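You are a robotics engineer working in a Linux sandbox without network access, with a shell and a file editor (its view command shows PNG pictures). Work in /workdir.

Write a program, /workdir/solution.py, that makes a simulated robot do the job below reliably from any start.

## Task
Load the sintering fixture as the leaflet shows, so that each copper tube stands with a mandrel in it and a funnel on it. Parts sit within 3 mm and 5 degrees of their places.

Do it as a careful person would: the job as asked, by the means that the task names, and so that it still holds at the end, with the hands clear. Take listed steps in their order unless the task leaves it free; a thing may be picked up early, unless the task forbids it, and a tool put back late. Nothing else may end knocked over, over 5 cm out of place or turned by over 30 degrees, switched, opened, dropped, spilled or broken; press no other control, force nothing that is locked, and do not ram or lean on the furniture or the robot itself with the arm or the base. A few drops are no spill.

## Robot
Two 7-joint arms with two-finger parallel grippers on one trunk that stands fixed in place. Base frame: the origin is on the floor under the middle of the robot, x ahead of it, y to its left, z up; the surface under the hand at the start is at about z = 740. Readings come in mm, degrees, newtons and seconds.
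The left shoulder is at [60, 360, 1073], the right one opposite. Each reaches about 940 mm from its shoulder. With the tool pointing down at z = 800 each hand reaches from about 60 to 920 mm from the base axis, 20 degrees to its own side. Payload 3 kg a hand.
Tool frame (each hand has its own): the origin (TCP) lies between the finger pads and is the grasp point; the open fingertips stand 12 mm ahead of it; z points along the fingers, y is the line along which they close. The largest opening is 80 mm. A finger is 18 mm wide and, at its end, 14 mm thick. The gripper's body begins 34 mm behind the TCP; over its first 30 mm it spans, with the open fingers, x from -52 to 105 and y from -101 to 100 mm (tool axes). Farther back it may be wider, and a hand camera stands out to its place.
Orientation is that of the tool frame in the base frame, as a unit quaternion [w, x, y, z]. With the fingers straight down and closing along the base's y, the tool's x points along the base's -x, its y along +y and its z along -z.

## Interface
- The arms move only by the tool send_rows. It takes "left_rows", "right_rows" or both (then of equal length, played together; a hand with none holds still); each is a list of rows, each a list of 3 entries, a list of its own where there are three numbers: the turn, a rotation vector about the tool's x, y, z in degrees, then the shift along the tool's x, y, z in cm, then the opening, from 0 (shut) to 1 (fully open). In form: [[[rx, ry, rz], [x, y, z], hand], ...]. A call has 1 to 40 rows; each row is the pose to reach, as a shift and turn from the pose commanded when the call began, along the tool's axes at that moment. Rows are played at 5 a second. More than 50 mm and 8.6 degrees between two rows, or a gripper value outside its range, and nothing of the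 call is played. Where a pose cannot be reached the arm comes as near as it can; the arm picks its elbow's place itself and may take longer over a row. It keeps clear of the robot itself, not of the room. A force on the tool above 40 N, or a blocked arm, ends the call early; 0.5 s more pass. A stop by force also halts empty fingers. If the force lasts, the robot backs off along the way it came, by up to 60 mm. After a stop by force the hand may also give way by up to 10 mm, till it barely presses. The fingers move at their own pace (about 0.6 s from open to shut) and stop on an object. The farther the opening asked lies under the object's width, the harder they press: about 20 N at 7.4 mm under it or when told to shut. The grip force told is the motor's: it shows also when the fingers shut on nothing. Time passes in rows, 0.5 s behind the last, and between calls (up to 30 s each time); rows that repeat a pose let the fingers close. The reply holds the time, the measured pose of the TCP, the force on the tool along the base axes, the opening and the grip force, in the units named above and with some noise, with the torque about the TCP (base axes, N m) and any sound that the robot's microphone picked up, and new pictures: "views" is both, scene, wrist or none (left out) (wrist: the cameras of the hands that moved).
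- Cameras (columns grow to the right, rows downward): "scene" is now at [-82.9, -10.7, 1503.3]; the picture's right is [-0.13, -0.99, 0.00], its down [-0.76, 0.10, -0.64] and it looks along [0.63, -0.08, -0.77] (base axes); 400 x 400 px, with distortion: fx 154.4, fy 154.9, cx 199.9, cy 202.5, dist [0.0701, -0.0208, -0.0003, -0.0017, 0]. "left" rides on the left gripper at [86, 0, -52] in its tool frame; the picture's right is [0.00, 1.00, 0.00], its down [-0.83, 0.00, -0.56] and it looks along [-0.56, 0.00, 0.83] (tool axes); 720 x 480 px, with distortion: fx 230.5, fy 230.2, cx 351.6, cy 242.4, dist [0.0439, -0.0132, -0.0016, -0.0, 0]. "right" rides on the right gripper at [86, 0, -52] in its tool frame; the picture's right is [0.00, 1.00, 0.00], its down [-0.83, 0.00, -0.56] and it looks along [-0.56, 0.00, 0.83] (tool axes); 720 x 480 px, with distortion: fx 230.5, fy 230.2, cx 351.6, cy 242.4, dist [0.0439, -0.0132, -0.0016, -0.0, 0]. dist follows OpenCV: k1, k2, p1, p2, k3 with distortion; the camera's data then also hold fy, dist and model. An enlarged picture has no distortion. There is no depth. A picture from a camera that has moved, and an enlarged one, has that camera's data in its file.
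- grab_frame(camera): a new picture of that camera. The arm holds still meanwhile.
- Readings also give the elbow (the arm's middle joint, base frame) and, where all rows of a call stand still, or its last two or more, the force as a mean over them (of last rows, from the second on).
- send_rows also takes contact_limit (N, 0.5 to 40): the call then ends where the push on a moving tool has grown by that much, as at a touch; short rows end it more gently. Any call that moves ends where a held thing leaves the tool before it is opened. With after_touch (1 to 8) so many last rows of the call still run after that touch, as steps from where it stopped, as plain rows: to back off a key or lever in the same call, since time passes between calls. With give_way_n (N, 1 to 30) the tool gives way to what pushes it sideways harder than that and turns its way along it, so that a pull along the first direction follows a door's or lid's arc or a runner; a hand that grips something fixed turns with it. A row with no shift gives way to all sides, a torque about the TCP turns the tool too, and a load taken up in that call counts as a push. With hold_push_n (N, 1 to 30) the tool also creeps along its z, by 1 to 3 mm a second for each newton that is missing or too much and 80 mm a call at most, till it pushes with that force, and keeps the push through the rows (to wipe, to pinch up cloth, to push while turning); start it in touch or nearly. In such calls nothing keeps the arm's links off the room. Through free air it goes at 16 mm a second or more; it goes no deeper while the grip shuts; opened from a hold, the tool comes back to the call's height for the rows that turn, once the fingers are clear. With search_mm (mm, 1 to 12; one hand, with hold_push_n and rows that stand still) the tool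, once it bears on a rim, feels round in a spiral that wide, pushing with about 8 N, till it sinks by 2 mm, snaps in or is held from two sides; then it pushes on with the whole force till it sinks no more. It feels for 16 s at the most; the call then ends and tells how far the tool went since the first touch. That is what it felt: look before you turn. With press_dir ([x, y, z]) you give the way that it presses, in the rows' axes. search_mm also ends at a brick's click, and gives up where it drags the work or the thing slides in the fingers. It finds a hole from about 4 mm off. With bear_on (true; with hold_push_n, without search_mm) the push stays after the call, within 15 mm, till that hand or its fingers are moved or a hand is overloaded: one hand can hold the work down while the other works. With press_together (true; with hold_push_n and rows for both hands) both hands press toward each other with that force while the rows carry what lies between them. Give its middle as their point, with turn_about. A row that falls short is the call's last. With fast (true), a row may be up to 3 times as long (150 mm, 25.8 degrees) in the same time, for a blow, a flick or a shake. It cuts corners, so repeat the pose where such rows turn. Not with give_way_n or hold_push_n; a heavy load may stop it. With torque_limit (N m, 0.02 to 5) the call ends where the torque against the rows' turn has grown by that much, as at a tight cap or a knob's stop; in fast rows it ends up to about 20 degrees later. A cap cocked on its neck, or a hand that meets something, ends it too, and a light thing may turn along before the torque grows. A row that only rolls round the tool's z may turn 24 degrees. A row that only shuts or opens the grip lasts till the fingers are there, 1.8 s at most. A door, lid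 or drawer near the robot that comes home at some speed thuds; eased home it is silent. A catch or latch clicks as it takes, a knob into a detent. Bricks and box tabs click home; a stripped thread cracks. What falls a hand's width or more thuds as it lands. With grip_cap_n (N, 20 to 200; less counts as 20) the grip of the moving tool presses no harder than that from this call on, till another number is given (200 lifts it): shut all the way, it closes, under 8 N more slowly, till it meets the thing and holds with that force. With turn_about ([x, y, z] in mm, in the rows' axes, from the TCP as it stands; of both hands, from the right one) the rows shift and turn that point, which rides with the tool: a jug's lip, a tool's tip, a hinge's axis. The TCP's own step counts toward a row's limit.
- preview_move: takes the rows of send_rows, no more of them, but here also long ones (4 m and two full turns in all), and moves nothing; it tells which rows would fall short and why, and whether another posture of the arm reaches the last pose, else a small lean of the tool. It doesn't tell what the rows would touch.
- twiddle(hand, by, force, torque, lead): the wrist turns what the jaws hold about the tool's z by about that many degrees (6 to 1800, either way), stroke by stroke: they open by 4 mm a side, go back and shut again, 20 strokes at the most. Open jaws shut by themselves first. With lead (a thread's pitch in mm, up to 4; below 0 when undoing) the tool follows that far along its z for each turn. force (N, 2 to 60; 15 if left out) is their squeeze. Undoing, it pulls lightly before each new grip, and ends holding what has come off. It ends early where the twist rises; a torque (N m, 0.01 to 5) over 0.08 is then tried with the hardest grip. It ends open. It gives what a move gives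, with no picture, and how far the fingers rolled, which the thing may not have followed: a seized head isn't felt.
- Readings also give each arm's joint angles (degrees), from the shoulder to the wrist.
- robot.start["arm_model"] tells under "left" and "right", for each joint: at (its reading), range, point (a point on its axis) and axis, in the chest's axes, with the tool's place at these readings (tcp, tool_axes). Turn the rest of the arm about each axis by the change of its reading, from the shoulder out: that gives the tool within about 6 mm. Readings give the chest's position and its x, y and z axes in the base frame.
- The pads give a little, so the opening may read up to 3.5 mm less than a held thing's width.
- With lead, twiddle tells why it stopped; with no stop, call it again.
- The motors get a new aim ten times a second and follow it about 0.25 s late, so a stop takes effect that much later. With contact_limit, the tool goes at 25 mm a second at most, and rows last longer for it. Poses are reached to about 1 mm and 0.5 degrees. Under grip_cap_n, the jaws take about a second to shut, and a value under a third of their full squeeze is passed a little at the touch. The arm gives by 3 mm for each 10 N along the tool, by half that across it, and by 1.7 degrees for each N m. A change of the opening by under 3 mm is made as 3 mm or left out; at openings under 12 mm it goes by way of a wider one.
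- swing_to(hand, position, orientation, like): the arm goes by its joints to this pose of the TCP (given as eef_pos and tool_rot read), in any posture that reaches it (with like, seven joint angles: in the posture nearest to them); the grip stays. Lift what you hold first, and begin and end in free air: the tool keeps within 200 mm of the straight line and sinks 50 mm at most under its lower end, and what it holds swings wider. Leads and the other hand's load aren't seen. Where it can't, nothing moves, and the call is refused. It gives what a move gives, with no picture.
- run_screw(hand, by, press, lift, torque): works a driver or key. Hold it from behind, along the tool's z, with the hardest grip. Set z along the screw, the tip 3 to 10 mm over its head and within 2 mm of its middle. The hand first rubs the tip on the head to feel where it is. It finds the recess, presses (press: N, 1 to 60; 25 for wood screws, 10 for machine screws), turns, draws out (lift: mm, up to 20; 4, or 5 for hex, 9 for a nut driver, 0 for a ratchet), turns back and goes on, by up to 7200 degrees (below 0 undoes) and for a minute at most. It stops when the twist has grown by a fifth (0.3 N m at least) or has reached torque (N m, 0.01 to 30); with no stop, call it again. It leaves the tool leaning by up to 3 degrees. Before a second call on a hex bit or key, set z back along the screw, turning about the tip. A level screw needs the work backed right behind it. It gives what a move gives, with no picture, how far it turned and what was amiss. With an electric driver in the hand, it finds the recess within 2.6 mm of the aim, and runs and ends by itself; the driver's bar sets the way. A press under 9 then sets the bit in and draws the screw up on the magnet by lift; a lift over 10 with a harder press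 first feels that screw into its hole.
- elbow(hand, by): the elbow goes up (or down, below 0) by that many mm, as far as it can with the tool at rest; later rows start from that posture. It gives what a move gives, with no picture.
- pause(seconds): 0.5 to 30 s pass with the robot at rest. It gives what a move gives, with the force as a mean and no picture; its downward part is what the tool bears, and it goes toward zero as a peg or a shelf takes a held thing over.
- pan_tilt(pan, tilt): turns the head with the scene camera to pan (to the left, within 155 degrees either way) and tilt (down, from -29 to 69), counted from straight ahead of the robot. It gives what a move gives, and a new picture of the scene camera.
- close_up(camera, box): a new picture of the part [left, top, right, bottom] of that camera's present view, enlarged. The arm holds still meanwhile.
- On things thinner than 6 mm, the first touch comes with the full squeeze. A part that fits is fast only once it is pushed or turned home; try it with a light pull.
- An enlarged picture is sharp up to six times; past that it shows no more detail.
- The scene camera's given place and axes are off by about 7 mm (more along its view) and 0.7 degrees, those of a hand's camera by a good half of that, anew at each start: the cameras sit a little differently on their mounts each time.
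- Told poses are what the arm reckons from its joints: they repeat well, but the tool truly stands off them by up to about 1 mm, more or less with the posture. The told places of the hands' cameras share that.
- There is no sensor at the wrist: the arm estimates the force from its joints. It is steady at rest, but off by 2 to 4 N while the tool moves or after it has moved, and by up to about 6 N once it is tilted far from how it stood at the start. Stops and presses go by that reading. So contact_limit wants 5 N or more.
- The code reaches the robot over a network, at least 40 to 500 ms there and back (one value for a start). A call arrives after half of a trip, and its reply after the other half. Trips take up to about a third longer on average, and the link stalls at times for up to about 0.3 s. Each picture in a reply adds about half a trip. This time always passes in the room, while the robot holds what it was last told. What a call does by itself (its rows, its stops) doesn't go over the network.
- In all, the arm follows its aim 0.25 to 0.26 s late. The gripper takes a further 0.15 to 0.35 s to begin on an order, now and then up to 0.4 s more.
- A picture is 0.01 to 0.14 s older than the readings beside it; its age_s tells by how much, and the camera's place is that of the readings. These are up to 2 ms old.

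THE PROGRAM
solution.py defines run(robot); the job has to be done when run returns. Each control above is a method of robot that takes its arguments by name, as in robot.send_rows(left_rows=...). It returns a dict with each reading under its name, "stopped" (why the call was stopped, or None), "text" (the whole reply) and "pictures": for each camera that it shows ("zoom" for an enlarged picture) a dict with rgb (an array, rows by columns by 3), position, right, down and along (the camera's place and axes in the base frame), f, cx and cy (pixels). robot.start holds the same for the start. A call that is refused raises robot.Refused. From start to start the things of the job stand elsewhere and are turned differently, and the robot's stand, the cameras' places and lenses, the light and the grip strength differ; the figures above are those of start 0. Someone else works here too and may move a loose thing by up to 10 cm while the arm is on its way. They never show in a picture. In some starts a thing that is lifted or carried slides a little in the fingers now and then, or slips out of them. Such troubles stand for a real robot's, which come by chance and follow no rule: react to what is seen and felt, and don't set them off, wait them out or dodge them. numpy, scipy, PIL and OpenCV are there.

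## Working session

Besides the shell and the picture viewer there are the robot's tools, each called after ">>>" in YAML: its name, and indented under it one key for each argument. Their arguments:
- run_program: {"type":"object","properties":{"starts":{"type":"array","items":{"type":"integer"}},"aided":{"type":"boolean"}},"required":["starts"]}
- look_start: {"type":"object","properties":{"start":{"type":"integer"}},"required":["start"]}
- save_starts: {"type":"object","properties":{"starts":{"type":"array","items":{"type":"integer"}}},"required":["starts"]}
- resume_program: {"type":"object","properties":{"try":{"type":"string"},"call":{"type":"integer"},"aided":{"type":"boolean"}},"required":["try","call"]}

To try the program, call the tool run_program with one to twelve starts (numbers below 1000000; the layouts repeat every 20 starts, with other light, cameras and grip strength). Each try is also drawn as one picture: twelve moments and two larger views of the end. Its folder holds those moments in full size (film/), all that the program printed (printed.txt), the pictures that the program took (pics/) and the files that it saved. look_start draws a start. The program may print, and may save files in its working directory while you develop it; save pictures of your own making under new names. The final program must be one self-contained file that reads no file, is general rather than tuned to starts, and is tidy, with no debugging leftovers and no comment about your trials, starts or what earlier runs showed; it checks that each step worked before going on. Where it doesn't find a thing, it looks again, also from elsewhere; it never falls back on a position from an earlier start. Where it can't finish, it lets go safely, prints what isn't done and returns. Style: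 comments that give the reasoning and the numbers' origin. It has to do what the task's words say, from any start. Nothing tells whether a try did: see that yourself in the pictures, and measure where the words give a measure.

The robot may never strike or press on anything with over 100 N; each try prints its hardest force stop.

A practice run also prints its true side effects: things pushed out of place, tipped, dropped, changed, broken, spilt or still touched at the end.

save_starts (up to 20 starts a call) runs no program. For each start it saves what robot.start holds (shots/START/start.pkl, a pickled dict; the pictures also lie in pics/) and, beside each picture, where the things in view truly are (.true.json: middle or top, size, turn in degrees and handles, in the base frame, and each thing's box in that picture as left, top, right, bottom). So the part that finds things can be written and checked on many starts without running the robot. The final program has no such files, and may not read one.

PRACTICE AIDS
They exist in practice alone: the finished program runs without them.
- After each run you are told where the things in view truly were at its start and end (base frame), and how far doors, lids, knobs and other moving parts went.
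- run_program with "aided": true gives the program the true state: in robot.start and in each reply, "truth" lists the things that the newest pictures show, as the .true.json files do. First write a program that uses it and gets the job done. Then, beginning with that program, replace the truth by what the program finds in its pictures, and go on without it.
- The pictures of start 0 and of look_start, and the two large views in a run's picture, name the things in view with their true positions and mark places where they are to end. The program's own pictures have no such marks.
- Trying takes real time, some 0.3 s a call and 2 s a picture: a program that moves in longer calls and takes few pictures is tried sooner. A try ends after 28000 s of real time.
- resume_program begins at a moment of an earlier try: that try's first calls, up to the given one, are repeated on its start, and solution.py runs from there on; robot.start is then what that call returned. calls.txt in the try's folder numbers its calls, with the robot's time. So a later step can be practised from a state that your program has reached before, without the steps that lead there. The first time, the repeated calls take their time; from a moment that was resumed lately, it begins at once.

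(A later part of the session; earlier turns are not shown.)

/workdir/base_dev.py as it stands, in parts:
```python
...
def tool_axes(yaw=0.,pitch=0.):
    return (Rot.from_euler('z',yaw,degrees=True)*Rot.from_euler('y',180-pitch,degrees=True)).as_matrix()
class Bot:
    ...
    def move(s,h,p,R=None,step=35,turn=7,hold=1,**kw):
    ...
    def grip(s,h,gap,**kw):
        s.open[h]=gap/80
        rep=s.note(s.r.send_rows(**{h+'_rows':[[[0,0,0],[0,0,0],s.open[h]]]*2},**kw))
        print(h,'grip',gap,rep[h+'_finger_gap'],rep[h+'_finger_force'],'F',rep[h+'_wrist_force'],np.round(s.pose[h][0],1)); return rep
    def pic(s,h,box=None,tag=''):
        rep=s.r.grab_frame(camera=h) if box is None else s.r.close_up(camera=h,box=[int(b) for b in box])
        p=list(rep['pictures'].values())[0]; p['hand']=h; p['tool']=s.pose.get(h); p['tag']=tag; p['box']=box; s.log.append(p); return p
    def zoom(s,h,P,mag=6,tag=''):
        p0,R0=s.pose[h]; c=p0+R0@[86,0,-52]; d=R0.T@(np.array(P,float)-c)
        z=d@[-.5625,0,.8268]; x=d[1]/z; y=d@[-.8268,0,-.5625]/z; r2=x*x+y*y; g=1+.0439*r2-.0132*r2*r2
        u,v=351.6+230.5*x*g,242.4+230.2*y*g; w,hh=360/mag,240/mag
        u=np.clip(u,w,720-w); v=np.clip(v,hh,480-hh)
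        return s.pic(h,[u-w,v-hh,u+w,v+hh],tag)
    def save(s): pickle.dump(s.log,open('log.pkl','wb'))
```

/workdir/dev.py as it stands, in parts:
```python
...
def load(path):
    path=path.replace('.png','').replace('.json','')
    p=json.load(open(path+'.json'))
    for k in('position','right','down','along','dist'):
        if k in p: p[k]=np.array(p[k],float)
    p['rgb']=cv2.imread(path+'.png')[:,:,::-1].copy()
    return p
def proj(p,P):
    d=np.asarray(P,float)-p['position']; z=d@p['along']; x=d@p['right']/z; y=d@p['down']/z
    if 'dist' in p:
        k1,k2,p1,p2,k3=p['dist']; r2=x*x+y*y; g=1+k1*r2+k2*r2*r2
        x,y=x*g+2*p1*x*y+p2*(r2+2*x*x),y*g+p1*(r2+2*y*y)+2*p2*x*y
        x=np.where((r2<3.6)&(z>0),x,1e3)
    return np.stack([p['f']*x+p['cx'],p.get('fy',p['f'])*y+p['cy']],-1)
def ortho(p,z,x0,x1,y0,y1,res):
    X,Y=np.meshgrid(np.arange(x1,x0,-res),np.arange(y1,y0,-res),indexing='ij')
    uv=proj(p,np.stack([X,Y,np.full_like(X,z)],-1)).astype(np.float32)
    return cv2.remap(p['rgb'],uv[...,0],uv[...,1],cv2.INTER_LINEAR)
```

```bash
cd /workdir; ls runs/004_start0; head -32 runs/004_start0/printed.txt; head -12 runs/004_start0/calls.txt | cut -c1-200; python3 - <<'E'
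import pickle,cv2,numpy as np
L=pickle.load(open('/workdir/runs/004_start0/log.pkl','rb'))
ims=[L[i]['rgb'][:480,:,::-1] for i in (4,6,20,22,41,45)]
cv2.imwrite('/workdir/v.png',np.vstack([np.hstack(ims[r*2:r*2+2]) for r in range(3)]))
E
```

```text
calls.txt
film
film.png
log.pkl
pics
printed.txt
solution.py
right err [-0.2  0.2 -0.4] [0. 0. 0.] F [-0.1, 0.4, -1.1] None
clock: 2.2
left_eef_pos: [557.9, 246.6, 1066.0]
left_tool_rot: [0.0, 0.001, 1.0, 0.0]
left_wrist_force: [-0.2, 0.0, 0.9]
left_ft_torque: [-0.02, -0.07, 0.03]
left_finger_gap: 80.0
left_finger_force: 0.0
left_joint angles: [7.0, -5.9, 5.6, 126.3, 0.7, 59.7, 12.3]
left_elbow: [108.0, 346.0, 1396.1]
right_eef_pos: [449.8, -449.8, 1049.6]
right_tool_rot: [0.0, 0.0, 1.0, 0.0]
right_wrist_force: [-0.1, 0.4, -1.1]
right_ft_torque: [0.04, -0.27, -0.06]
right_finger_gap: 80.0
right_finger_force: 0.1
right_joint angles: [-4.6, -24.7, -8.1, 147.2, -3.9, 57.4, -9.8]
right_elbow: [1.0, -367.0, 1394.0]
right joints allow a turn about the tool's z of: [180.0, -240.0]
chest position: [0.2, -0.1, 1073.0]
chest axes: [[1.0, -0.0001, -0.0001], [0.0001, 1.0, 0.0], [0.0001, 0.0, 1.0]]
head pan, tilt: [-7.5, 50.4]
left err [ 0.4  0.4 -0.7] [ 0.11  0.   -0.11] F [-1.0, 0.4, -0.1] None
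left err [ 0.  -0.6  0.8] [0. 0. 0.] F [-0.5, 0.3, -0.7] None
[23.4, 25.6, 14.8, 102.4, -7.9, 53.0, 41.6]
cam [ 86.2   1.9 -52.2] [-0.5637 -0.0012  0.826 ] [-1.2e-03  1.0e+00  7.0e-04]
left err [ 0.   0.1 -0.6] [ 0.    0.   -0.11] F [0.6, 0.8, 3.0] None
left err [0.  0.1 0.9] [-0.    0.    0.46] F [-0.3, 1.9, 2.4] None
[24.4, 31.6, 13.3, 104.2, -9.8, 45.3, 43.2]
cam [ 86.19   1.89 -51.9 ] [-5.635e-01 -3.000e-04  8.261e-01] [-0.e+00  1.e+00  5.e-04]
left err [ 0.1  0.9 -0.3] [ 0.    0.   -0.11] F [-1.4, 1.0, 1.2] None
left err [ 0.2 -1.  -0.4] [ 0.    0.   -0.11] F [-1.0, 1.3, 0.5] None
1 2.2 s send_rows
2 4.8 s send_rows
3 5.8 s send_rows
4 5.9 s grab_frame
5 6.0 s close_up
6 6.1 s close_up
7 6.3 s close_up
8 7.7 s send_rows
9 8.7 s send_rows
10 8.8 s grab_frame
11 8.9 s close_up
12 9.1 s close_up
```

View /workdir/v.png

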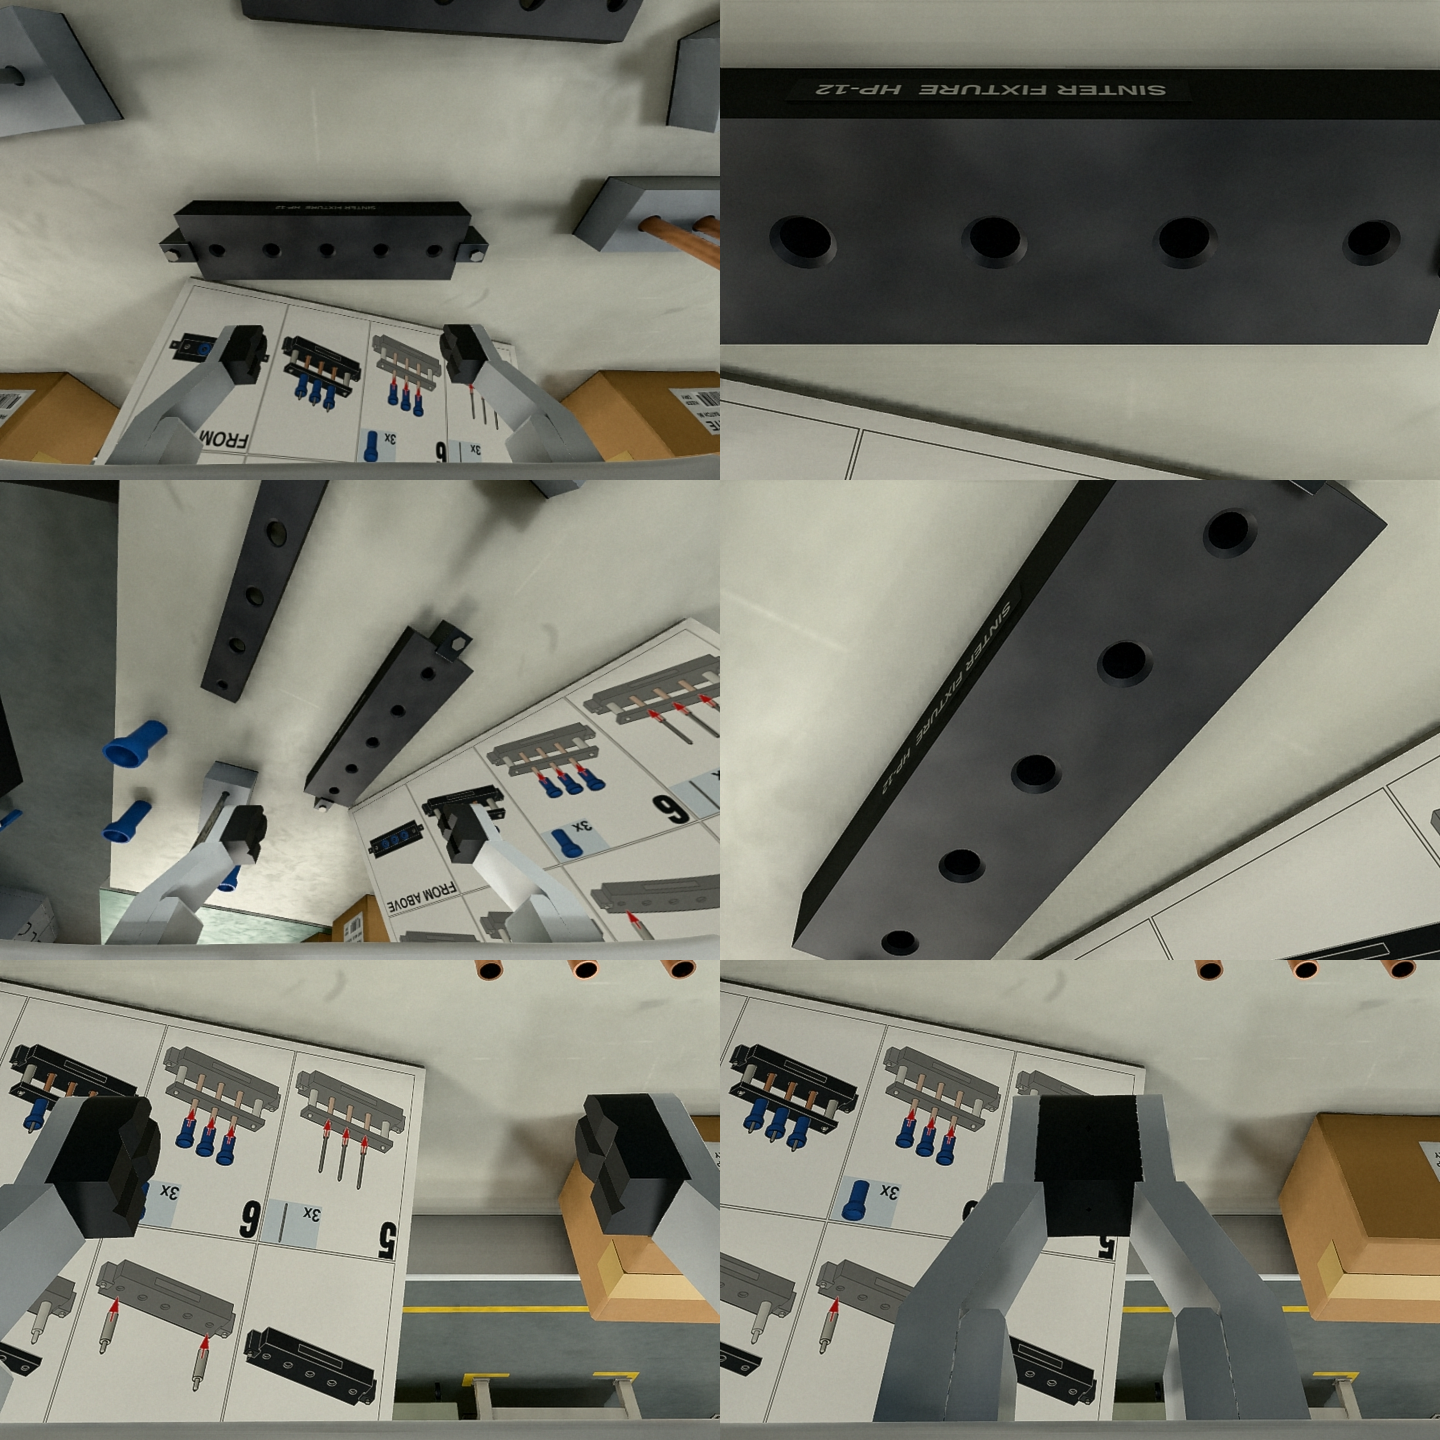

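```bash
cd /workdir; cat > fit0.py <<'E'
from dev import *
from scipy.spatial.transform import Rotation as Rot
from scipy.optimize import least_squares
from scipy.ndimage import map_coordinates, gaussian_filter1d
L=pickle.load(open('/workdir/runs/004_start0/log.pkl','rb'))
def corr(p,c):
    q=dict(p); A=np.stack([p['right'],p['down'],p['along']],1); A=Rot.from_matrix(A).as_matrix()
    q['position']=p['position']+A@c[:3]; A=A@Rot.from_rotvec(c[3:6],degrees=True).as_matrix()
    q['right'],q['down'],q['along']=A.T; return q
if __name__=='__main__':
    ims=[]
    for i in (5,6,7,21,22,23):
        ims.append(ortho(L[i],770,560,680,-170,120,0.4)[:,:,::-1])
    cv2.imwrite('v.png',np.vstack([np.hstack([ims[r],ims[r+3]]) for r in range(3)]))
E
python3 fit0.py
```

```text
(no output)
```

View /workdir/v.png

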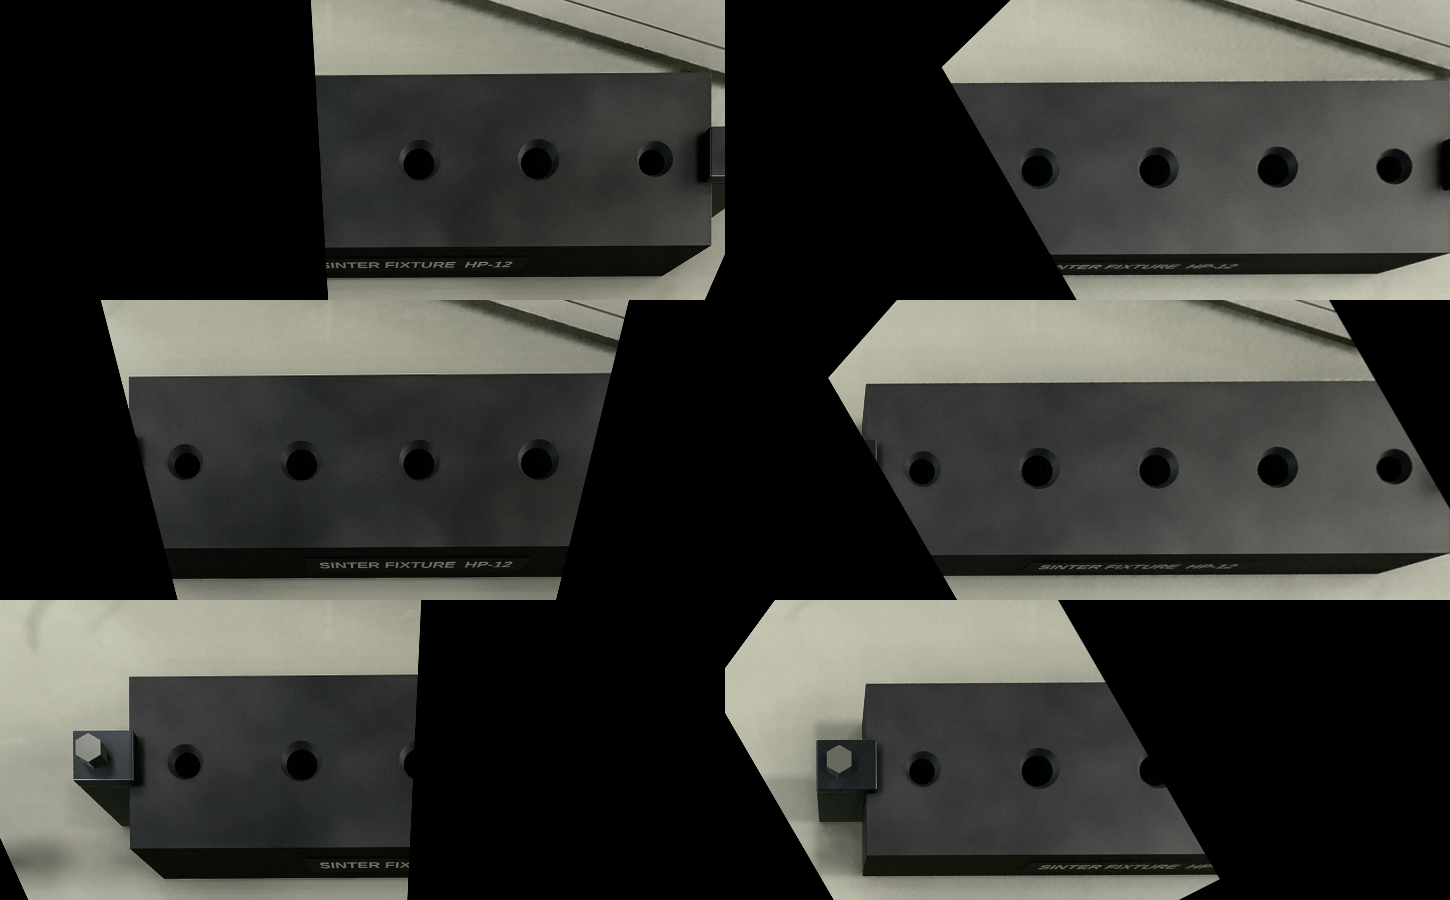

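```bash
cd /workdir; cat > fit1.py <<'E'
from fit0 import *
def edges(p,uv,n,reach,pol,log=False):
    g=p.setdefault('g',cv2.GaussianBlur(p['rgb'].astype(np.float32).mean(2),(0,0),.8))
    if log: g=np.log(g+6)*40
    s=np.arange(-reach,reach+.01,.5); t=np.stack([-n[:,1],n[:,0]],1)
    prof=0
    for a in(-1.5,0,1.5):
        q=uv[:,None]+s[None,:,None]*n[:,None]+a*t[:,None]
        prof=prof+map_coordinates(g,[q[...,1],q[...,0]],order=1,mode='nearest')/3
    d=np.gradient(prof,axis=1)*2; d=np.where(pol[:,None]==0,abs(d),d*pol[:,None])
    k=np.clip(d.argmax(1),1,len(s)-2); i=np.arange(len(k)); a,b,c=d[i,k-1],d[i,k],d[i,k+1]
    off=s[k]+.5*np.clip(.5*(a-c)/np.minimum(a-2*b+c,-1e-6),-1,1)
    return off,b
names='cx cy cz rx ry rz x y z yaw L W a b ra rb dz zb'.split()
x0=np.array([0,0,0,0,0,0,615,-48,770,0,234,70,47.5,94,6,5,2,740.])
def model(x,cam):
    X,Y,Z,yaw,Ln,W,a,b,ra,rb,dz,zb=x[6:]
    P=[];N=[];pol=[];kind=[]
    t=np.linspace(-.47,.47,40)
    for sx in(-1,1):
        see=(cam[0]-X)*sx>W/2
        for z,k in ([(zb,1)] if see else [(Z,0)]):
            P+=[np.c_[np.full(40,sx*W/2),t*Ln,np.full(40,z)]]; N+=[np.tile([0,1,0],(40,1))]; pol+=[np.tile([sx,0,0],(40,1))]; kind+=[k]*40
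        if see: P+=[np.c_[np.full(40,sx*W/2),t*Ln,np.full(40,Z)]]; N+=[np.tile([0,1,0],(40,1))]; pol+=[np.tile([-sx,0,0],(40,1))]; kind+=[2]*40
    t=np.r_[np.linspace(-.47,-.3,6),np.linspace(.3,.47,6)]
    for sy in(-1,1):
        if (cam[1]-Y)*sy<Ln/2-10:
            P+=[np.c_[t*W,np.full(12,sy*Ln/2),np.full(12,Z)]]; N+=[np.tile([1,0,0],(12,1))]; pol+=[np.tile([0,sy,0],(12,1))]; kind+=[0]*12
    an=np.linspace(0,2*np.pi,24,endpoint=False); c,s=np.cos(an),np.sin(an)
    for y,r in[(-b,rb),(-a,ra),(0,ra),(a,ra),(b,rb)]:
        P+=[np.c_[r*c,y+r*s,np.full(24,Z-dz)]]; N+=[np.c_[-s,c,0*c]]; pol+=[np.c_[c,s,0*c]]; kind+=[3]*24
    R=Rot.from_euler('z',yaw,degrees=True).as_matrix()
    return np.vstack(P)@R.T+[X,Y,0],np.vstack(N)@R.T,np.vstack(pol)@R.T,np.array(kind)
def run(V,x,reaches,free=None,perview=False):
    for reach in reaches:
        obs=[]
        for p in V:
            q=corr(p,x); P,T,O,kind=model(x,p['position']); uv=proj(q,P); t=proj(q,P+.1*T)-uv; t/=np.linalg.norm(t,axis=1)[:,None]
            n=np.c_[t[:,1],-t[:,0]]; n*=np.sign(((proj(q,P+.1*O)-uv)*n).sum(1))[:,None]
            off,st=edges(p,uv,n,reach,np.ones(len(n)),True)
            ok=(uv[:,0]>10)&(uv[:,0]<710)&(uv[:,1]>10)&(uv[:,1]<470)&(st>2)
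            obs.append((ok,uv+off[:,None]*n,n,kind))
        def res(x,split=False):
            r=[((proj(corr(p,x),model(x,p['position'])[0])-e)*n).sum(1)[ok] for p,(ok,e,n,k) in zip(V,obs)]
            return r if split else np.concatenate(r)
        s=least_squares(lambda x:np.r_[res(x),(x-x0)*.02],x,loss='soft_l1' if reach>5 else 'cauchy',f_scale=max(.7,reach/8)); x=s.x
        print(reach,dict(zip(names,np.round(x,2).tolist())),np.median(abs(res(x))))
    return x,res(x,True),obs
if __name__=='__main__':
    V=[p for p in L if p['tag']=='fix']
    x,r,obs=run(V,x0,[25,14,8,4,3])
    for p,rr,o in zip(V,r,obs): print(np.round(p['position']),[np.round(np.median(rr[o[3][o[0]]==k]),2) for k in range(4)],np.round(np.median(abs(rr)),2))
    pickle.dump(x,open('x.pkl','wb'))
E
time python3 fit1.py 2>&1 | grep -v -i warn | sed 's/np.float64//g'
```

```text
Traceback (most recent call last):
  File "/workdir/fit1.py", line 51, in <module>
    x,r,obs=run(V,x0,[25,14,8,4,3])
            ~~~^^^^^^^^^^^^^^^^^^^^
  File "/workdir/fit1.py", line 46, in run
    s=least_squares(lambda x:np.r_[res(x),(x-x0)*.02],x,loss='soft_l1' if reach>5 else 'cauchy',f_scale=max(.7,reach/8)); x=s.x
  File "/workdir/fit1.py", line 46, in <lambda>
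    s=least_squares(lambda x:np.r_[res(x),(x-x0)*.02],x,loss='soft_l1' if reach>5 else 'cauchy',f_scale=max(.7,reach/8)); x=s.x
                                   ~~~^^^
  File "/workdir/fit1.py", line 44, in res
    r=[((proj(corr(p,x),model(x,p['position'])[0])-e)*n).sum(1)[ok] for p,(ok,e,n,k) in zip(V,obs)]
         ~~~~~~~~~~~~~~~~~~~~~~~~~~~~~~~~~~~~~~~~~^~
ValueError: operands could not be broadcast together with shapes (212,2) (252,2) 
real	0m0.911s
user	0m1.068s
sys	0m0.100s
```

```bash
cd /workdir; sed -i 's/see=(cam\[0\]-X)\*sx>W\/2/see=(cam[0]-615)*sx>35/; s/if (cam\[1\]-Y)\*sy<Ln\/2-10/if (cam[1]+48)*sy<105/' fit1.py; time python3 fit1.py 2>&1 | grep -v -i warn | sed 's/np.float64//g'
```

```text
25 {'cx': -0.94, 'cy': -4.89, 'cz': -3.97, 'rx': 0.17, 'ry': 0.15, 'rz': 0.34, 'x': 610.35, 'y': -48.68, 'z': 767.98, 'yaw': -0.05, 'L': 235.78, 'W': 69.81, 'a': 48.03, 'b': 95.07, 'ra': 5.92, 'rb': 4.91, 'dz': 1.46, 'zb': 741.02} 0.43047620017155785
14 {'cx': -0.83, 'cy': -5.23, 'cz': -3.96, 'rx': 0.12, 'ry': 0.12, 'rz': 0.32, 'x': 610.32, 'y': -48.69, 'z': 767.87, 'yaw': -0.03, 'L': 235.68, 'W': 69.75, 'a': 48.04, 'b': 95.09, 'ra': 6.18, 'rb': 5.11, 'dz': 1.64, 'zb': 740.77} 0.25910021040926356
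8 {'cx': -0.69, 'cy': -5.31, 'cz': -3.98, 'rx': 0.11, 'ry': 0.09, 'rz': 0.32, 'x': 610.33, 'y': -48.67, 'z': 767.81, 'yaw': -0.04, 'L': 235.75, 'W': 69.77, 'a': 48.04, 'b': 95.09, 'ra': 6.17, 'rb': 5.09, 'dz': 1.66, 'zb': 740.71} 0.2388980046729782
4 {'cx': -0.58, 'cy': -5.41, 'cz': -3.97, 'rx': 0.08, 'ry': 0.07, 'rz': 0.32, 'x': 610.35, 'y': -48.66, 'z': 767.76, 'yaw': -0.04, 'L': 235.82, 'W': 69.79, 'a': 48.05, 'b': 95.08, 'ra': 6.16, 'rb': 5.07, 'dz': 1.66, 'zb': 740.69} 0.22048359690822122
3 {'cx': -0.58, 'cy': -5.41, 'cz': -3.97, 'rx': 0.09, 'ry': 0.07, 'rz': 0.32, 'x': 610.35, 'y': -48.66, 'z': 767.76, 'yaw': -0.04, 'L': 235.81, 'W': 69.79, 'a': 48.05, 'b': 95.08, 'ra': 6.16, 'rb': 5.07, 'dz': 1.66, 'zb': 740.69} 0.21789120407202106
[ 496.  -27. 1003.] [(0.13), (0.14), (0.08), (0.08)] 0.12
[ 496.  -27. 1003.] [(-0.07), (0.36), (-0.16), (0.02)] 0.15
[ 496.  -27. 1003.] [(-0.18), (0.42), (-0.21), (0.09)] 0.19
[496. -27. 933.] [(0.12), (0.01), (-0.01), (-0.2)] 0.31
[496. -27. 933.] [(0.04), (-0.02), (0.03), (-0.23)] 0.29
[496. -27. 933.] [(0.26), (-0.01), (0.03), (-0.27)] 0.3
[496.  33. 932.] [(-0.38), (0.05), (-0.11), (-0.1)] 0.28
[496.  33. 932.] [(-0.13), (-0.05), (0.04), (-0.17)] 0.23
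[496.  33. 932.] [(-0.14), (0.04), (-0.04), (-0.03)] 0.21
[496. -86. 932.] [(0.01), (0.23), (-0.26), (-0.12)] 0.19
[496. -86. 932.] [(-0.08), (0.26), (-0.36), (-0.1)] 0.22
[496. -86. 932.] [(-0.03), (0.27), (-0.41), (-0.04)] 0.3
[436. -26. 931.] [(-0.08), (-0.33), (0.37), (0.25)] 0.28
[436. -26. 931.] [(-0.29), (-0.17), (0.15), (0.12)] 0.19
[436. -26. 931.] [(-0.2), (-0.18), (0.21), (0.21)] 0.23
[509.  78. 972.] [(0.09), (0.29), (0.21), (0.2)] 0.2
[509.  78. 972.] [(0.3), (0.17), (0.25), (0.13)] 0.22
[509.  78. 972.] [(0.35), (0.03), (0.25), (0.01)] 0.18
[567.  89. 972.] [(-0.6), (-0.22), (-0.4), (-0.07)] 0.45
[567.  89. 972.] [(-0.27), (-0.32), (-0.35), (-0.13)] 0.36
[567.  89. 972.] [(-0.09), (-0.06), (-0.69), (-0.39)] 0.43
[ 509. -132.  972.] [(0.13), (0.22), (-0.07), (-0.16)] 0.17
[ 509. -132.  972.] [(-0.12), (0.47), (-0.29), (0.03)] 0.2
[ 509. -132.  972.] [(-0.11), (0.53), (-0.31), (0.07)] 0.19
[ 496.  -26. 1004.] [(0.27), (-0.06), (0.23), (-0.03)] 0.22
[ 496.  -26. 1004.] [(0.11), (-0.02), (0.25), (-0.04)] 0.22
[ 496.  -26. 1004.] [(0.09), (-0.02), (0.24), (-0.11)] 0.2
[454. -27. 940.] [(-0.0), (-0.33), (0.34), (0.04)] 0.23
[454. -27. 940.] [(-0.05), (-0.26), (0.32), (0.04)] 0.16
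[454. -27. 940.] [(-0.06), (-0.35), (0.23), (0.01)] 0.15
real	0m6.883s
user	0m9.090s
sys	0m0.060s
```

```bash
cd /workdir; cat base_dev.py > solution.py; cat >> solution.py <<'E'
def run(robot):
    b=Bot(robot); F=np.array([610.3,-48.7,768.]); V=tool_axes()
    def go(h,p,R=None,**k):
        b.move(h,p,R,**k); return b.move(h,p,R)
    def show(h,o,tag,zc):
        s=1 if h=='left' else -1
        go(h,[480,60*s,1030],V); b.zoom(h,[480,60*s,1030-zc],4,tag+'_own'); b.pic(h,tag=tag+'_ownfull')
        b.move(o,[480,-130*s,1000],tool_axes(90*s,50)); b.zoom(o,[480,60*s,1030-zc/2],2.5,tag); b.zoom(o,[480,60*s,1030-zc],6,tag); b.zoom(o,[480,60*s,1030],5,tag)
        b.move(o,[450,-400*s,1050],V)
    def cycle(h,o,xy,z,w,tag,zc,R=V):
        b.grip(h,w+16); go(h,[*xy,z+90],R); b.zoom(h,[*xy,z-10],4,tag+'_pre'); go(h,[*xy,z+30],R); b.move(h,[*xy,z],R,contact_limit=8); b.move(h,[*xy,z],R)
        b.grip(h,0,grip_cap_n=40); b.move(h,[*xy,z+130],R,step=20); print(b.last['text']); show(h,o,tag,zc)
        go(h,[*xy,z+90],R); go(h,[*xy,z+35],R); r=b.move(h,[*xy,z-2],R,contact_limit=8); print(r['text'][:200]); b.grip(h,w+16); b.move(h,[*xy,1000],R)
    b.move('right',[450,-400,1050],V)
    cycle('left','right',(481,209),806,18,'post',54)
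    cycle('left','right',(582,250),848,12,'tube',102)
    b.move('left',[450,400,1050],V)
    cycle('right','left',(493,-261),870,7,'mandrel',124)
    cycle('right','left',(385,-179),784,34,'funnel',44)
    b.save()
E
```

```text
(no output)
```

>>> run_program:
  starts: [0]
  aided: true

```text
start 0: the program ran to its end; ended at 146 s after 106 calls; force stops 0; side effects: none; picture: runs/005_start0/film.png
truly, at the start (base frame, mm): ceramic post middle [459.0, 247.0, 792.0], turned -61.0 degrees; ceramic post middle [481.0, 209.0, 792.0], turned -61.0 degrees; guide bar middle [446.0, 21.0, 746.0], turned -93.0 degrees; swaged tube middle [581.0, 294.0, 801.0], turned -90.0 degrees; swaged tube middle [582.0, 250.0, 801.0], turned -90.0 degrees; swaged tube middle [582.0, 206.0, 801.0], turned -90.0 degrees; steel mandrel middle [487.0, -218.0, 813.0], turned -83.0 degrees; steel mandrel middle [493.0, -261.0, 813.0], turned -83.0 degrees; steel mandrel middle [498.0, -305.0, 813.0], turned -83.0 degrees; powder funnel middle [385.0, -179.0, 765.0], turned 0.0 degrees; powder funnel middle [551.0, -445.0, 765.0], turned 131.0 degrees; powder funnel middle [383.0, -349.0, 765.0], turned 141.0 degrees; mandrel stand middle [493.0, -261.0, 755.0], turned -83.0 degrees; tube stand middle [582.0, 250.0, 755.0], turned -90.0 degrees; post stand middle [470.0, 228.0, 755.0], turned -61.0 degrees; sintering leaflet middle [817.0, -32.0, 873.0], turned -108.0 degrees
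truly, at the end (base frame, mm): ceramic post middle [459.0, 247.0, 792.0], turned -61.0 degrees; ceramic post middle [480.0, 209.0, 792.0], turned -59.0 degrees; guide bar middle [446.0, 21.0, 746.0], turned -93.0 degrees; swaged tube middle [581.0, 294.0, 801.0], turned -90.0 degrees; swaged tube middle [582.0, 250.0, 801.0], turned -89.0 degrees; swaged tube middle [582.0, 206.0, 801.0], turned -90.0 degrees; steel mandrel middle [488.0, -217.0, 813.0], turned -81.0 degrees; steel mandrel middle [493.0, -262.0, 813.0], turned -78.0 degrees; steel mandrel middle [498.0, -305.0, 813.0], turned -83.0 degrees; powder funnel middle [385.0, -179.0, 765.0], turned 0.0 degrees; powder funnel middle [551.0, -445.0, 765.0], turned 131.0 degrees; powder funnel middle [383.0, -349.0, 765.0], turned 141.0 degrees; mandrel stand middle [493.0, -261.0, 755.0], turned -83.0 degrees; post stand middle [470.0, 228.0, 755.0], turned -61.0 degrees; tube stand middle [582.0, 250.0, 755.0], turned -90.0 degrees
right err [0.4 0.3 0.8] [-0.11  0.   -0.11] F [-0.4, -2.6, -0.9] None
right err [ 0.2 -0.8 -0.2] [-0.11  0.11 -0.11] F [-0.1, -2.0, -1.6] None
right err [-0.3  1.3  0. ] [ 0.34  0.   -0.11] F [-1.7, -0.2, 0.2] None
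right err [ 0.2 -0.6 -0.1] [-0.23  0.11  0.34] F [-1.7, 0.0, 0.4] None
right err [-0.1 -0.1 -0.9] [-0.23  0.11 -0.11] F [0.4, -0.5, 0.0] None
right err [ 0.  -0.3  0.6] [ 0.34 -0.46 -0.23] F [-0.1, -0.1, -0.5] None
right grip 0 33.9 20.3 F [-0.2, -0.4, -0.4] [ 385.1 -179.3  784.6]
right err [0.  0.2 0.8] [0.11 0.23 0.34] F [0.4, -0.4, -0.6] None
clock: 123.9
left_eef_pos: [451.2, 399.8, 1050.7]
left_tool_rot: [-0.002, 0.001, 1.0, 0.003]
left_wrist_force: [-0.8, -0.4, 0.5]
left_ft_torque: [0.08, -0.03, 0.02]
left_finger_gap: 28.0
left_finger_force: 0.1
left_joint angles: [-2.1, -25.7, -3.4, 148.0, -2.2, 58.0, -4.1]
left_elbow: [-3.0, 362.9, 1392.8]
right_eef_pos: [385.0, -178.8, 914.8]
right_tool_rot: [-0.002, -0.003, 1.0, 0.001]
right_wrist_force: [0.4, -0.4, -0.6]
right_ft_torque: [0.03, -0.09, -0.14]
right_finger_gap: 33.9
right_finger_force: 19.8
right_joint angles: [12.2, -14.0, 18.4, 160.4, 8.4, 33.4, 22.7]
right_elbow: [54.1, -335.0, 1399.1]
right joints allow a turn about the tool's z of: [130.0, -240.0]
chest position: [0.2, -0.1, 1073.0]
chest axes: [[1.0, 0.0, 0.0], [0.0, 1.0, 0.0], [0.0, 0.0, 1.0]]
head pan, tilt: [-7.5, 50.4]
right err [ 0.9  0.3 -1. ] [ 0.11  0.11 -0.11] F [-0.9, -1.0, -2.6] None
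right err [-0.2  0.2 -0.1] [ 0.11  0.11 -0.11] F [0.5, -1.5, -1.9] None
left err [-0.2  0.  -0.2] [ 0.06 -0.15  0.25] F [-1.4, -1.8, 0.0] None
left err [1.9 0.5 0.4] [ 0.    0.11 -0.23] F [0.0, -0.7, 1.2] None
right err [-0.9 -0.8  0.9] [-0.34  0.23 -0.11] F [-0.2, -0.3, -1.0] None
right err [ 0.5  0.1 -0.3] [ 0.11  0.11 -0.11] F [-0.6, -0.2, -0.8] None
right err [ 0.1  0.3 -0.1] [-0.11 -0.34  0.46] F [0.0, -2.0, -1.6] None
right err [ 0.  -0.2  0.4] [0.   0.23 0.  ] F [0.6, -1.9, -1.8] None
right err [0.5 0.4 2.5] [0.   0.23 0.  ] F [0.0, 0.6, -0.8] stopped in row 3 (right hand): the force on the tool changed by as much as was asked; the commanded pose now lies on the row's line, as far along as the tool got
clock: 142.9
left_eef_pos: [451.1, 400.1, 1050.2]
left_tool_rot: [-0.001, 0.002, 1.0, 0.0]
left_wrist_force: [0.5, -0.4, 0.2]
left_ft_torque: [0.06, 0.05, -0.13]
left_finger_gap: 28.0
left_finger_forc
right grip 50 49.9 0.1 F [-0.1, 0.6, -0.7] [ 385.6 -178.7  784.5]
right err [ 0.  -0.4  0.1] [0.   0.23 0.  ] F [-0.2, -0.6, -0.8] None
```

```bash
cd /workdir; grep -E "err|grip" runs/005_start0/printed.txt | cut -c1-130 | head -62; python3 - <<'E'
import pickle,cv2,numpy as np
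L=pickle.load(open('/workdir/runs/005_start0/log.pkl','rb'))
print([p['tag'] for p in L])
ims=[np.hstack([L[k*6+j]['rgb'][:480,120:600,::-1] for j in(1,3,4,5)]) for k in range(4)]
cv2.imwrite('/workdir/v.png',np.vstack(ims))
E
```

```text
right err [ 0.1  0.4 -0.4] [ 0.   -0.11  0.  ] F [0.6, 0.4, -0.8] None
left grip 34 34.2 0.0 F [-0.2, 0.9, 0.6] [ 558.   247.1 1066.2]
left err [-0.3  0.7  0.1] [0. 0. 0.] F [-0.8, 0.8, 1.4] None
left err [-0.7 -0.4  0. ] [0. 0. 0.] F [0.3, 0.6, 2.0] None
left err [ 0.8 -0.4 -0.5] [0. 0. 0.] F [-0.8, -0.2, 1.5] None
left err [-0.4 -0.5  0.5] [0. 0. 0.] F [-1.3, 0.5, 1.6] None
left err [ 0.1  0.  -0.2] [ 0.    0.   -0.11] F [0.4, -0.3, -0.1] None
left err [ 0.1  0.1 -0.1] [0. 0. 0.] F [0.5, -0.2, 0.0] None
left grip 0 17.8 20.2 F [0.2, -1.1, -0.3] [481.1 209.  806. ]
left err [0.6 0.7 0.4] [0. 0. 0.] F [-0.9, 1.7, 1.3] None
left err [-0.7 -0.4 -1.1] [0. 0. 0.] F [-1.7, -0.5, 1.5] None
left err [0.4 0.6 0.9] [0. 0. 0.] F [-1.9, -0.6, 0.1] None
right err [0.1 0.3 0.2] [ 0.09 -0.22 -0.1 ] F [0.5, -2.7, -1.5] None
right err [ 0.1 -0.7  1.1] [ 0.   -0.11 -0.11] F [0.4, 0.8, -1.7] None
left err [ 0.2  0.1 -0.5] [0. 0. 0.] F [-0.5, -1.0, -0.9] None
left err [ 0.3 -0.2  0.8] [0. 0. 0.] F [-0.6, -0.5, -1.2] None
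left err [-0.2 -0.1 -0.5] [ 0.    0.   -0.11] F [-0.8, 2.4, 1.4] None
left err [-0.2 -0.1 -0.5] [ 0.    0.   -0.11] F [-0.8, 2.2, 1.1] None
left err [-0.1  0.   1.6] [-0.    0.    0.23] F [-1.0, 1.1, 1.2] stopped in row 3 (left hand): the force on the tool changed by as
left grip 34 33.8 0.0 F [-1.2, 1.1, 1.5] [481.  209.1 805.7]
left err [-0.2  0.   0.2] [-0.    0.    0.23] F [-1.1, -0.3, 1.5] None
left grip 28 27.8 0.0 F [-1.0, -0.1, 1.6] [ 480.9  209.  1000. ]
left err [ 0.4  0.2 -0.7] [ 0.   -0.11 -0.34] F [0.3, 0.1, 0.8] None
left err [ 0.  -0.7  0.8] [-0.   -0.11  0.23] F [0.5, 0.8, 0.2] None
left err [-0.6 -0.1  0.2] [-0.    0.23  0.23] F [0.1, 0.8, 2.0] None
left err [0.5 0.1 0. ] [ 0.    0.23 -0.34] F [-1.8, 0.3, 1.4] None
left err [-0.1  0.1 -0.4] [-0.   -0.23  0.23] F [0.2, 0.8, 0.9] None
left err [-0.1  0.1  0.1] [ 0.   -0.23 -0.34] F [0.2, 1.1, 1.2] None
left grip 0 11.7 19.6 F [0.1, 1.3, 1.3] [581.9 250.1 848.1]
left err [0.8 0.1 0.2] [-0.    0.23  0.23] F [-2.2, 0.3, 0.8] None
left err [-0.6  0.1  0. ] [-0.    0.11  0.23] F [0.7, 1.1, 0.0] None
left err [0.4 0.  0.2] [ 0.    0.11 -0.34] F [0.5, 0.5, -0.4] None
right err [0.1 0.2 0.2] [ 0.12 -0.32  0.12] F [-0.1, -2.5, -0.7] None
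right err [-0.6 -0.3  0.7] [-0.23  0.34 -0.23] F [-1.4, -0.3, 0.4] None
left err [-1.   0.6  0. ] [0.23 0.11 0.11] F [-0.2, 0.8, 0.5] None
left err [-0.5 -0.8 -0.2] [0.11 0.23 0.11] F [0.3, 0.3, 1.1] None
left err [0.4 0.4 0. ] [-0.34  0.23  0.11] F [-1.5, 0.1, 0.0] None
left err [0.4 0.3 0. ] [ 0.11 -0.34 -0.34] F [0.8, 0.9, 1.2] None
left err [ 0.6 -0.4  1.7] [ 0.11 -0.34  0.11] F [-0.5, 1.6, 4.0] None
left grip 28 28.0 0.1 F [-1.6, 1.5, 0.2] [582.5 249.6 847.7]
left err [-0.2  0.  -1.3] [-0.34  0.46 -0.34] F [-0.6, 0.7, -0.6] None
left err [-0.6 -0.4 -0.1] [-0.   -0.23  0.11] F [1.9, 1.0, 1.3] None
right grip 23 22.7 0.1 F [0.0, -2.0, -0.1] [ 449.4 -400.2 1050.7]
right err [-0.3  0.1  0.1] [ 0.    0.   -0.23] F [-0.6, -1.9, -1.5] None
right err [ 0.6  0.2 -0.1] [-0.    0.    0.23] F [-0.5, -0.9, -0.7] None
right err [-0.2  0.4  0.1] [-0.    0.    0.23] F [-0.1, 0.4, -0.7] None
right err [-0.2 -0.4  0.3] [ 0.    0.   -0.34] F [-0.4, -0.4, -1.6] None
right err [ 0.6 -0.3 -0.4] [-0.    0.    0.23] F [-0.5, -1.1, 0.0] None
right err [-0.3  0.5  0.6] [ 0.    0.   -0.34] F [0.2, -0.7, -1.2] None
right grip 0 6.7 19.8 F [-0.6, -1.3, -0.2] [ 492.9 -260.8  870. ]
right err [-0.5 -0.1  0.1] [ 0.11 -0.11  0.23] F [-0.4, -0.9, -2.6] None
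right err [0.5 0.1 0.4] [ 0.11 -0.11  0.23] F [-0.8, -0.6, -1.2] None
right err [ 0.3 -0.2 -0.7] [ 0.11 -0.11 -0.34] F [0.6, -0.7, -1.3] None
left err [0.4 0.3 0. ] [-0.12 -0.12  0.32] F [0.1, -0.3, 0.5] None
left err [1.1 0.1 0.8] [0.34 0.23 0.  ] F [0.8, 1.4, 0.5] None
right err [-0.1 -0.1  0.9] [-0.11  0.34  0.23] F [1.4, -1.0, -0.1] None
right err [-0.3 -0.1  0.6] [-0.11 -0.11 -0.23] F [0.7, 0.4, -1.0] None
right err [ 0.7  0.  -0.7] [-0.23  0.23  0.23] F [0.3, -1.6, -0.4] None
right err [-0.3 -0.2  0.4] [ 0.34  0.11 -0.34] F [-0.7, -0.4, 0.3] None
right err [-0.2 -0.1 25.3] [ 0.34 -0.34  0.23] F [-0.2, -0.9, 0.6] stopped in row 1 (right hand): the force on the tool changed by
right grip 23 23.0 0.1 F [-0.2, -0.7, 1.0] [ 492.8 -261.1  893.5]
right err [-0.1  0.4  0. ] [-0.11  0.   -0.11] F [0.4, -1.3, -1.7] None
['post_pre', 'post_own', 'post_ownfull', 'post', 'post', 'post', 'tube_pre', 'tube_own', 'tube_ownfull', 'tube', 'tube', 'tube', 'mandrel_pre', 'mandrel_own', 'mandrel_ownfull', 'mandrel', 'mandrel', 'mandrel', 'funnel_pre', 'funnel_own', 'funnel_ownfull', 'funnel', 'funnel', 'funnel']
```

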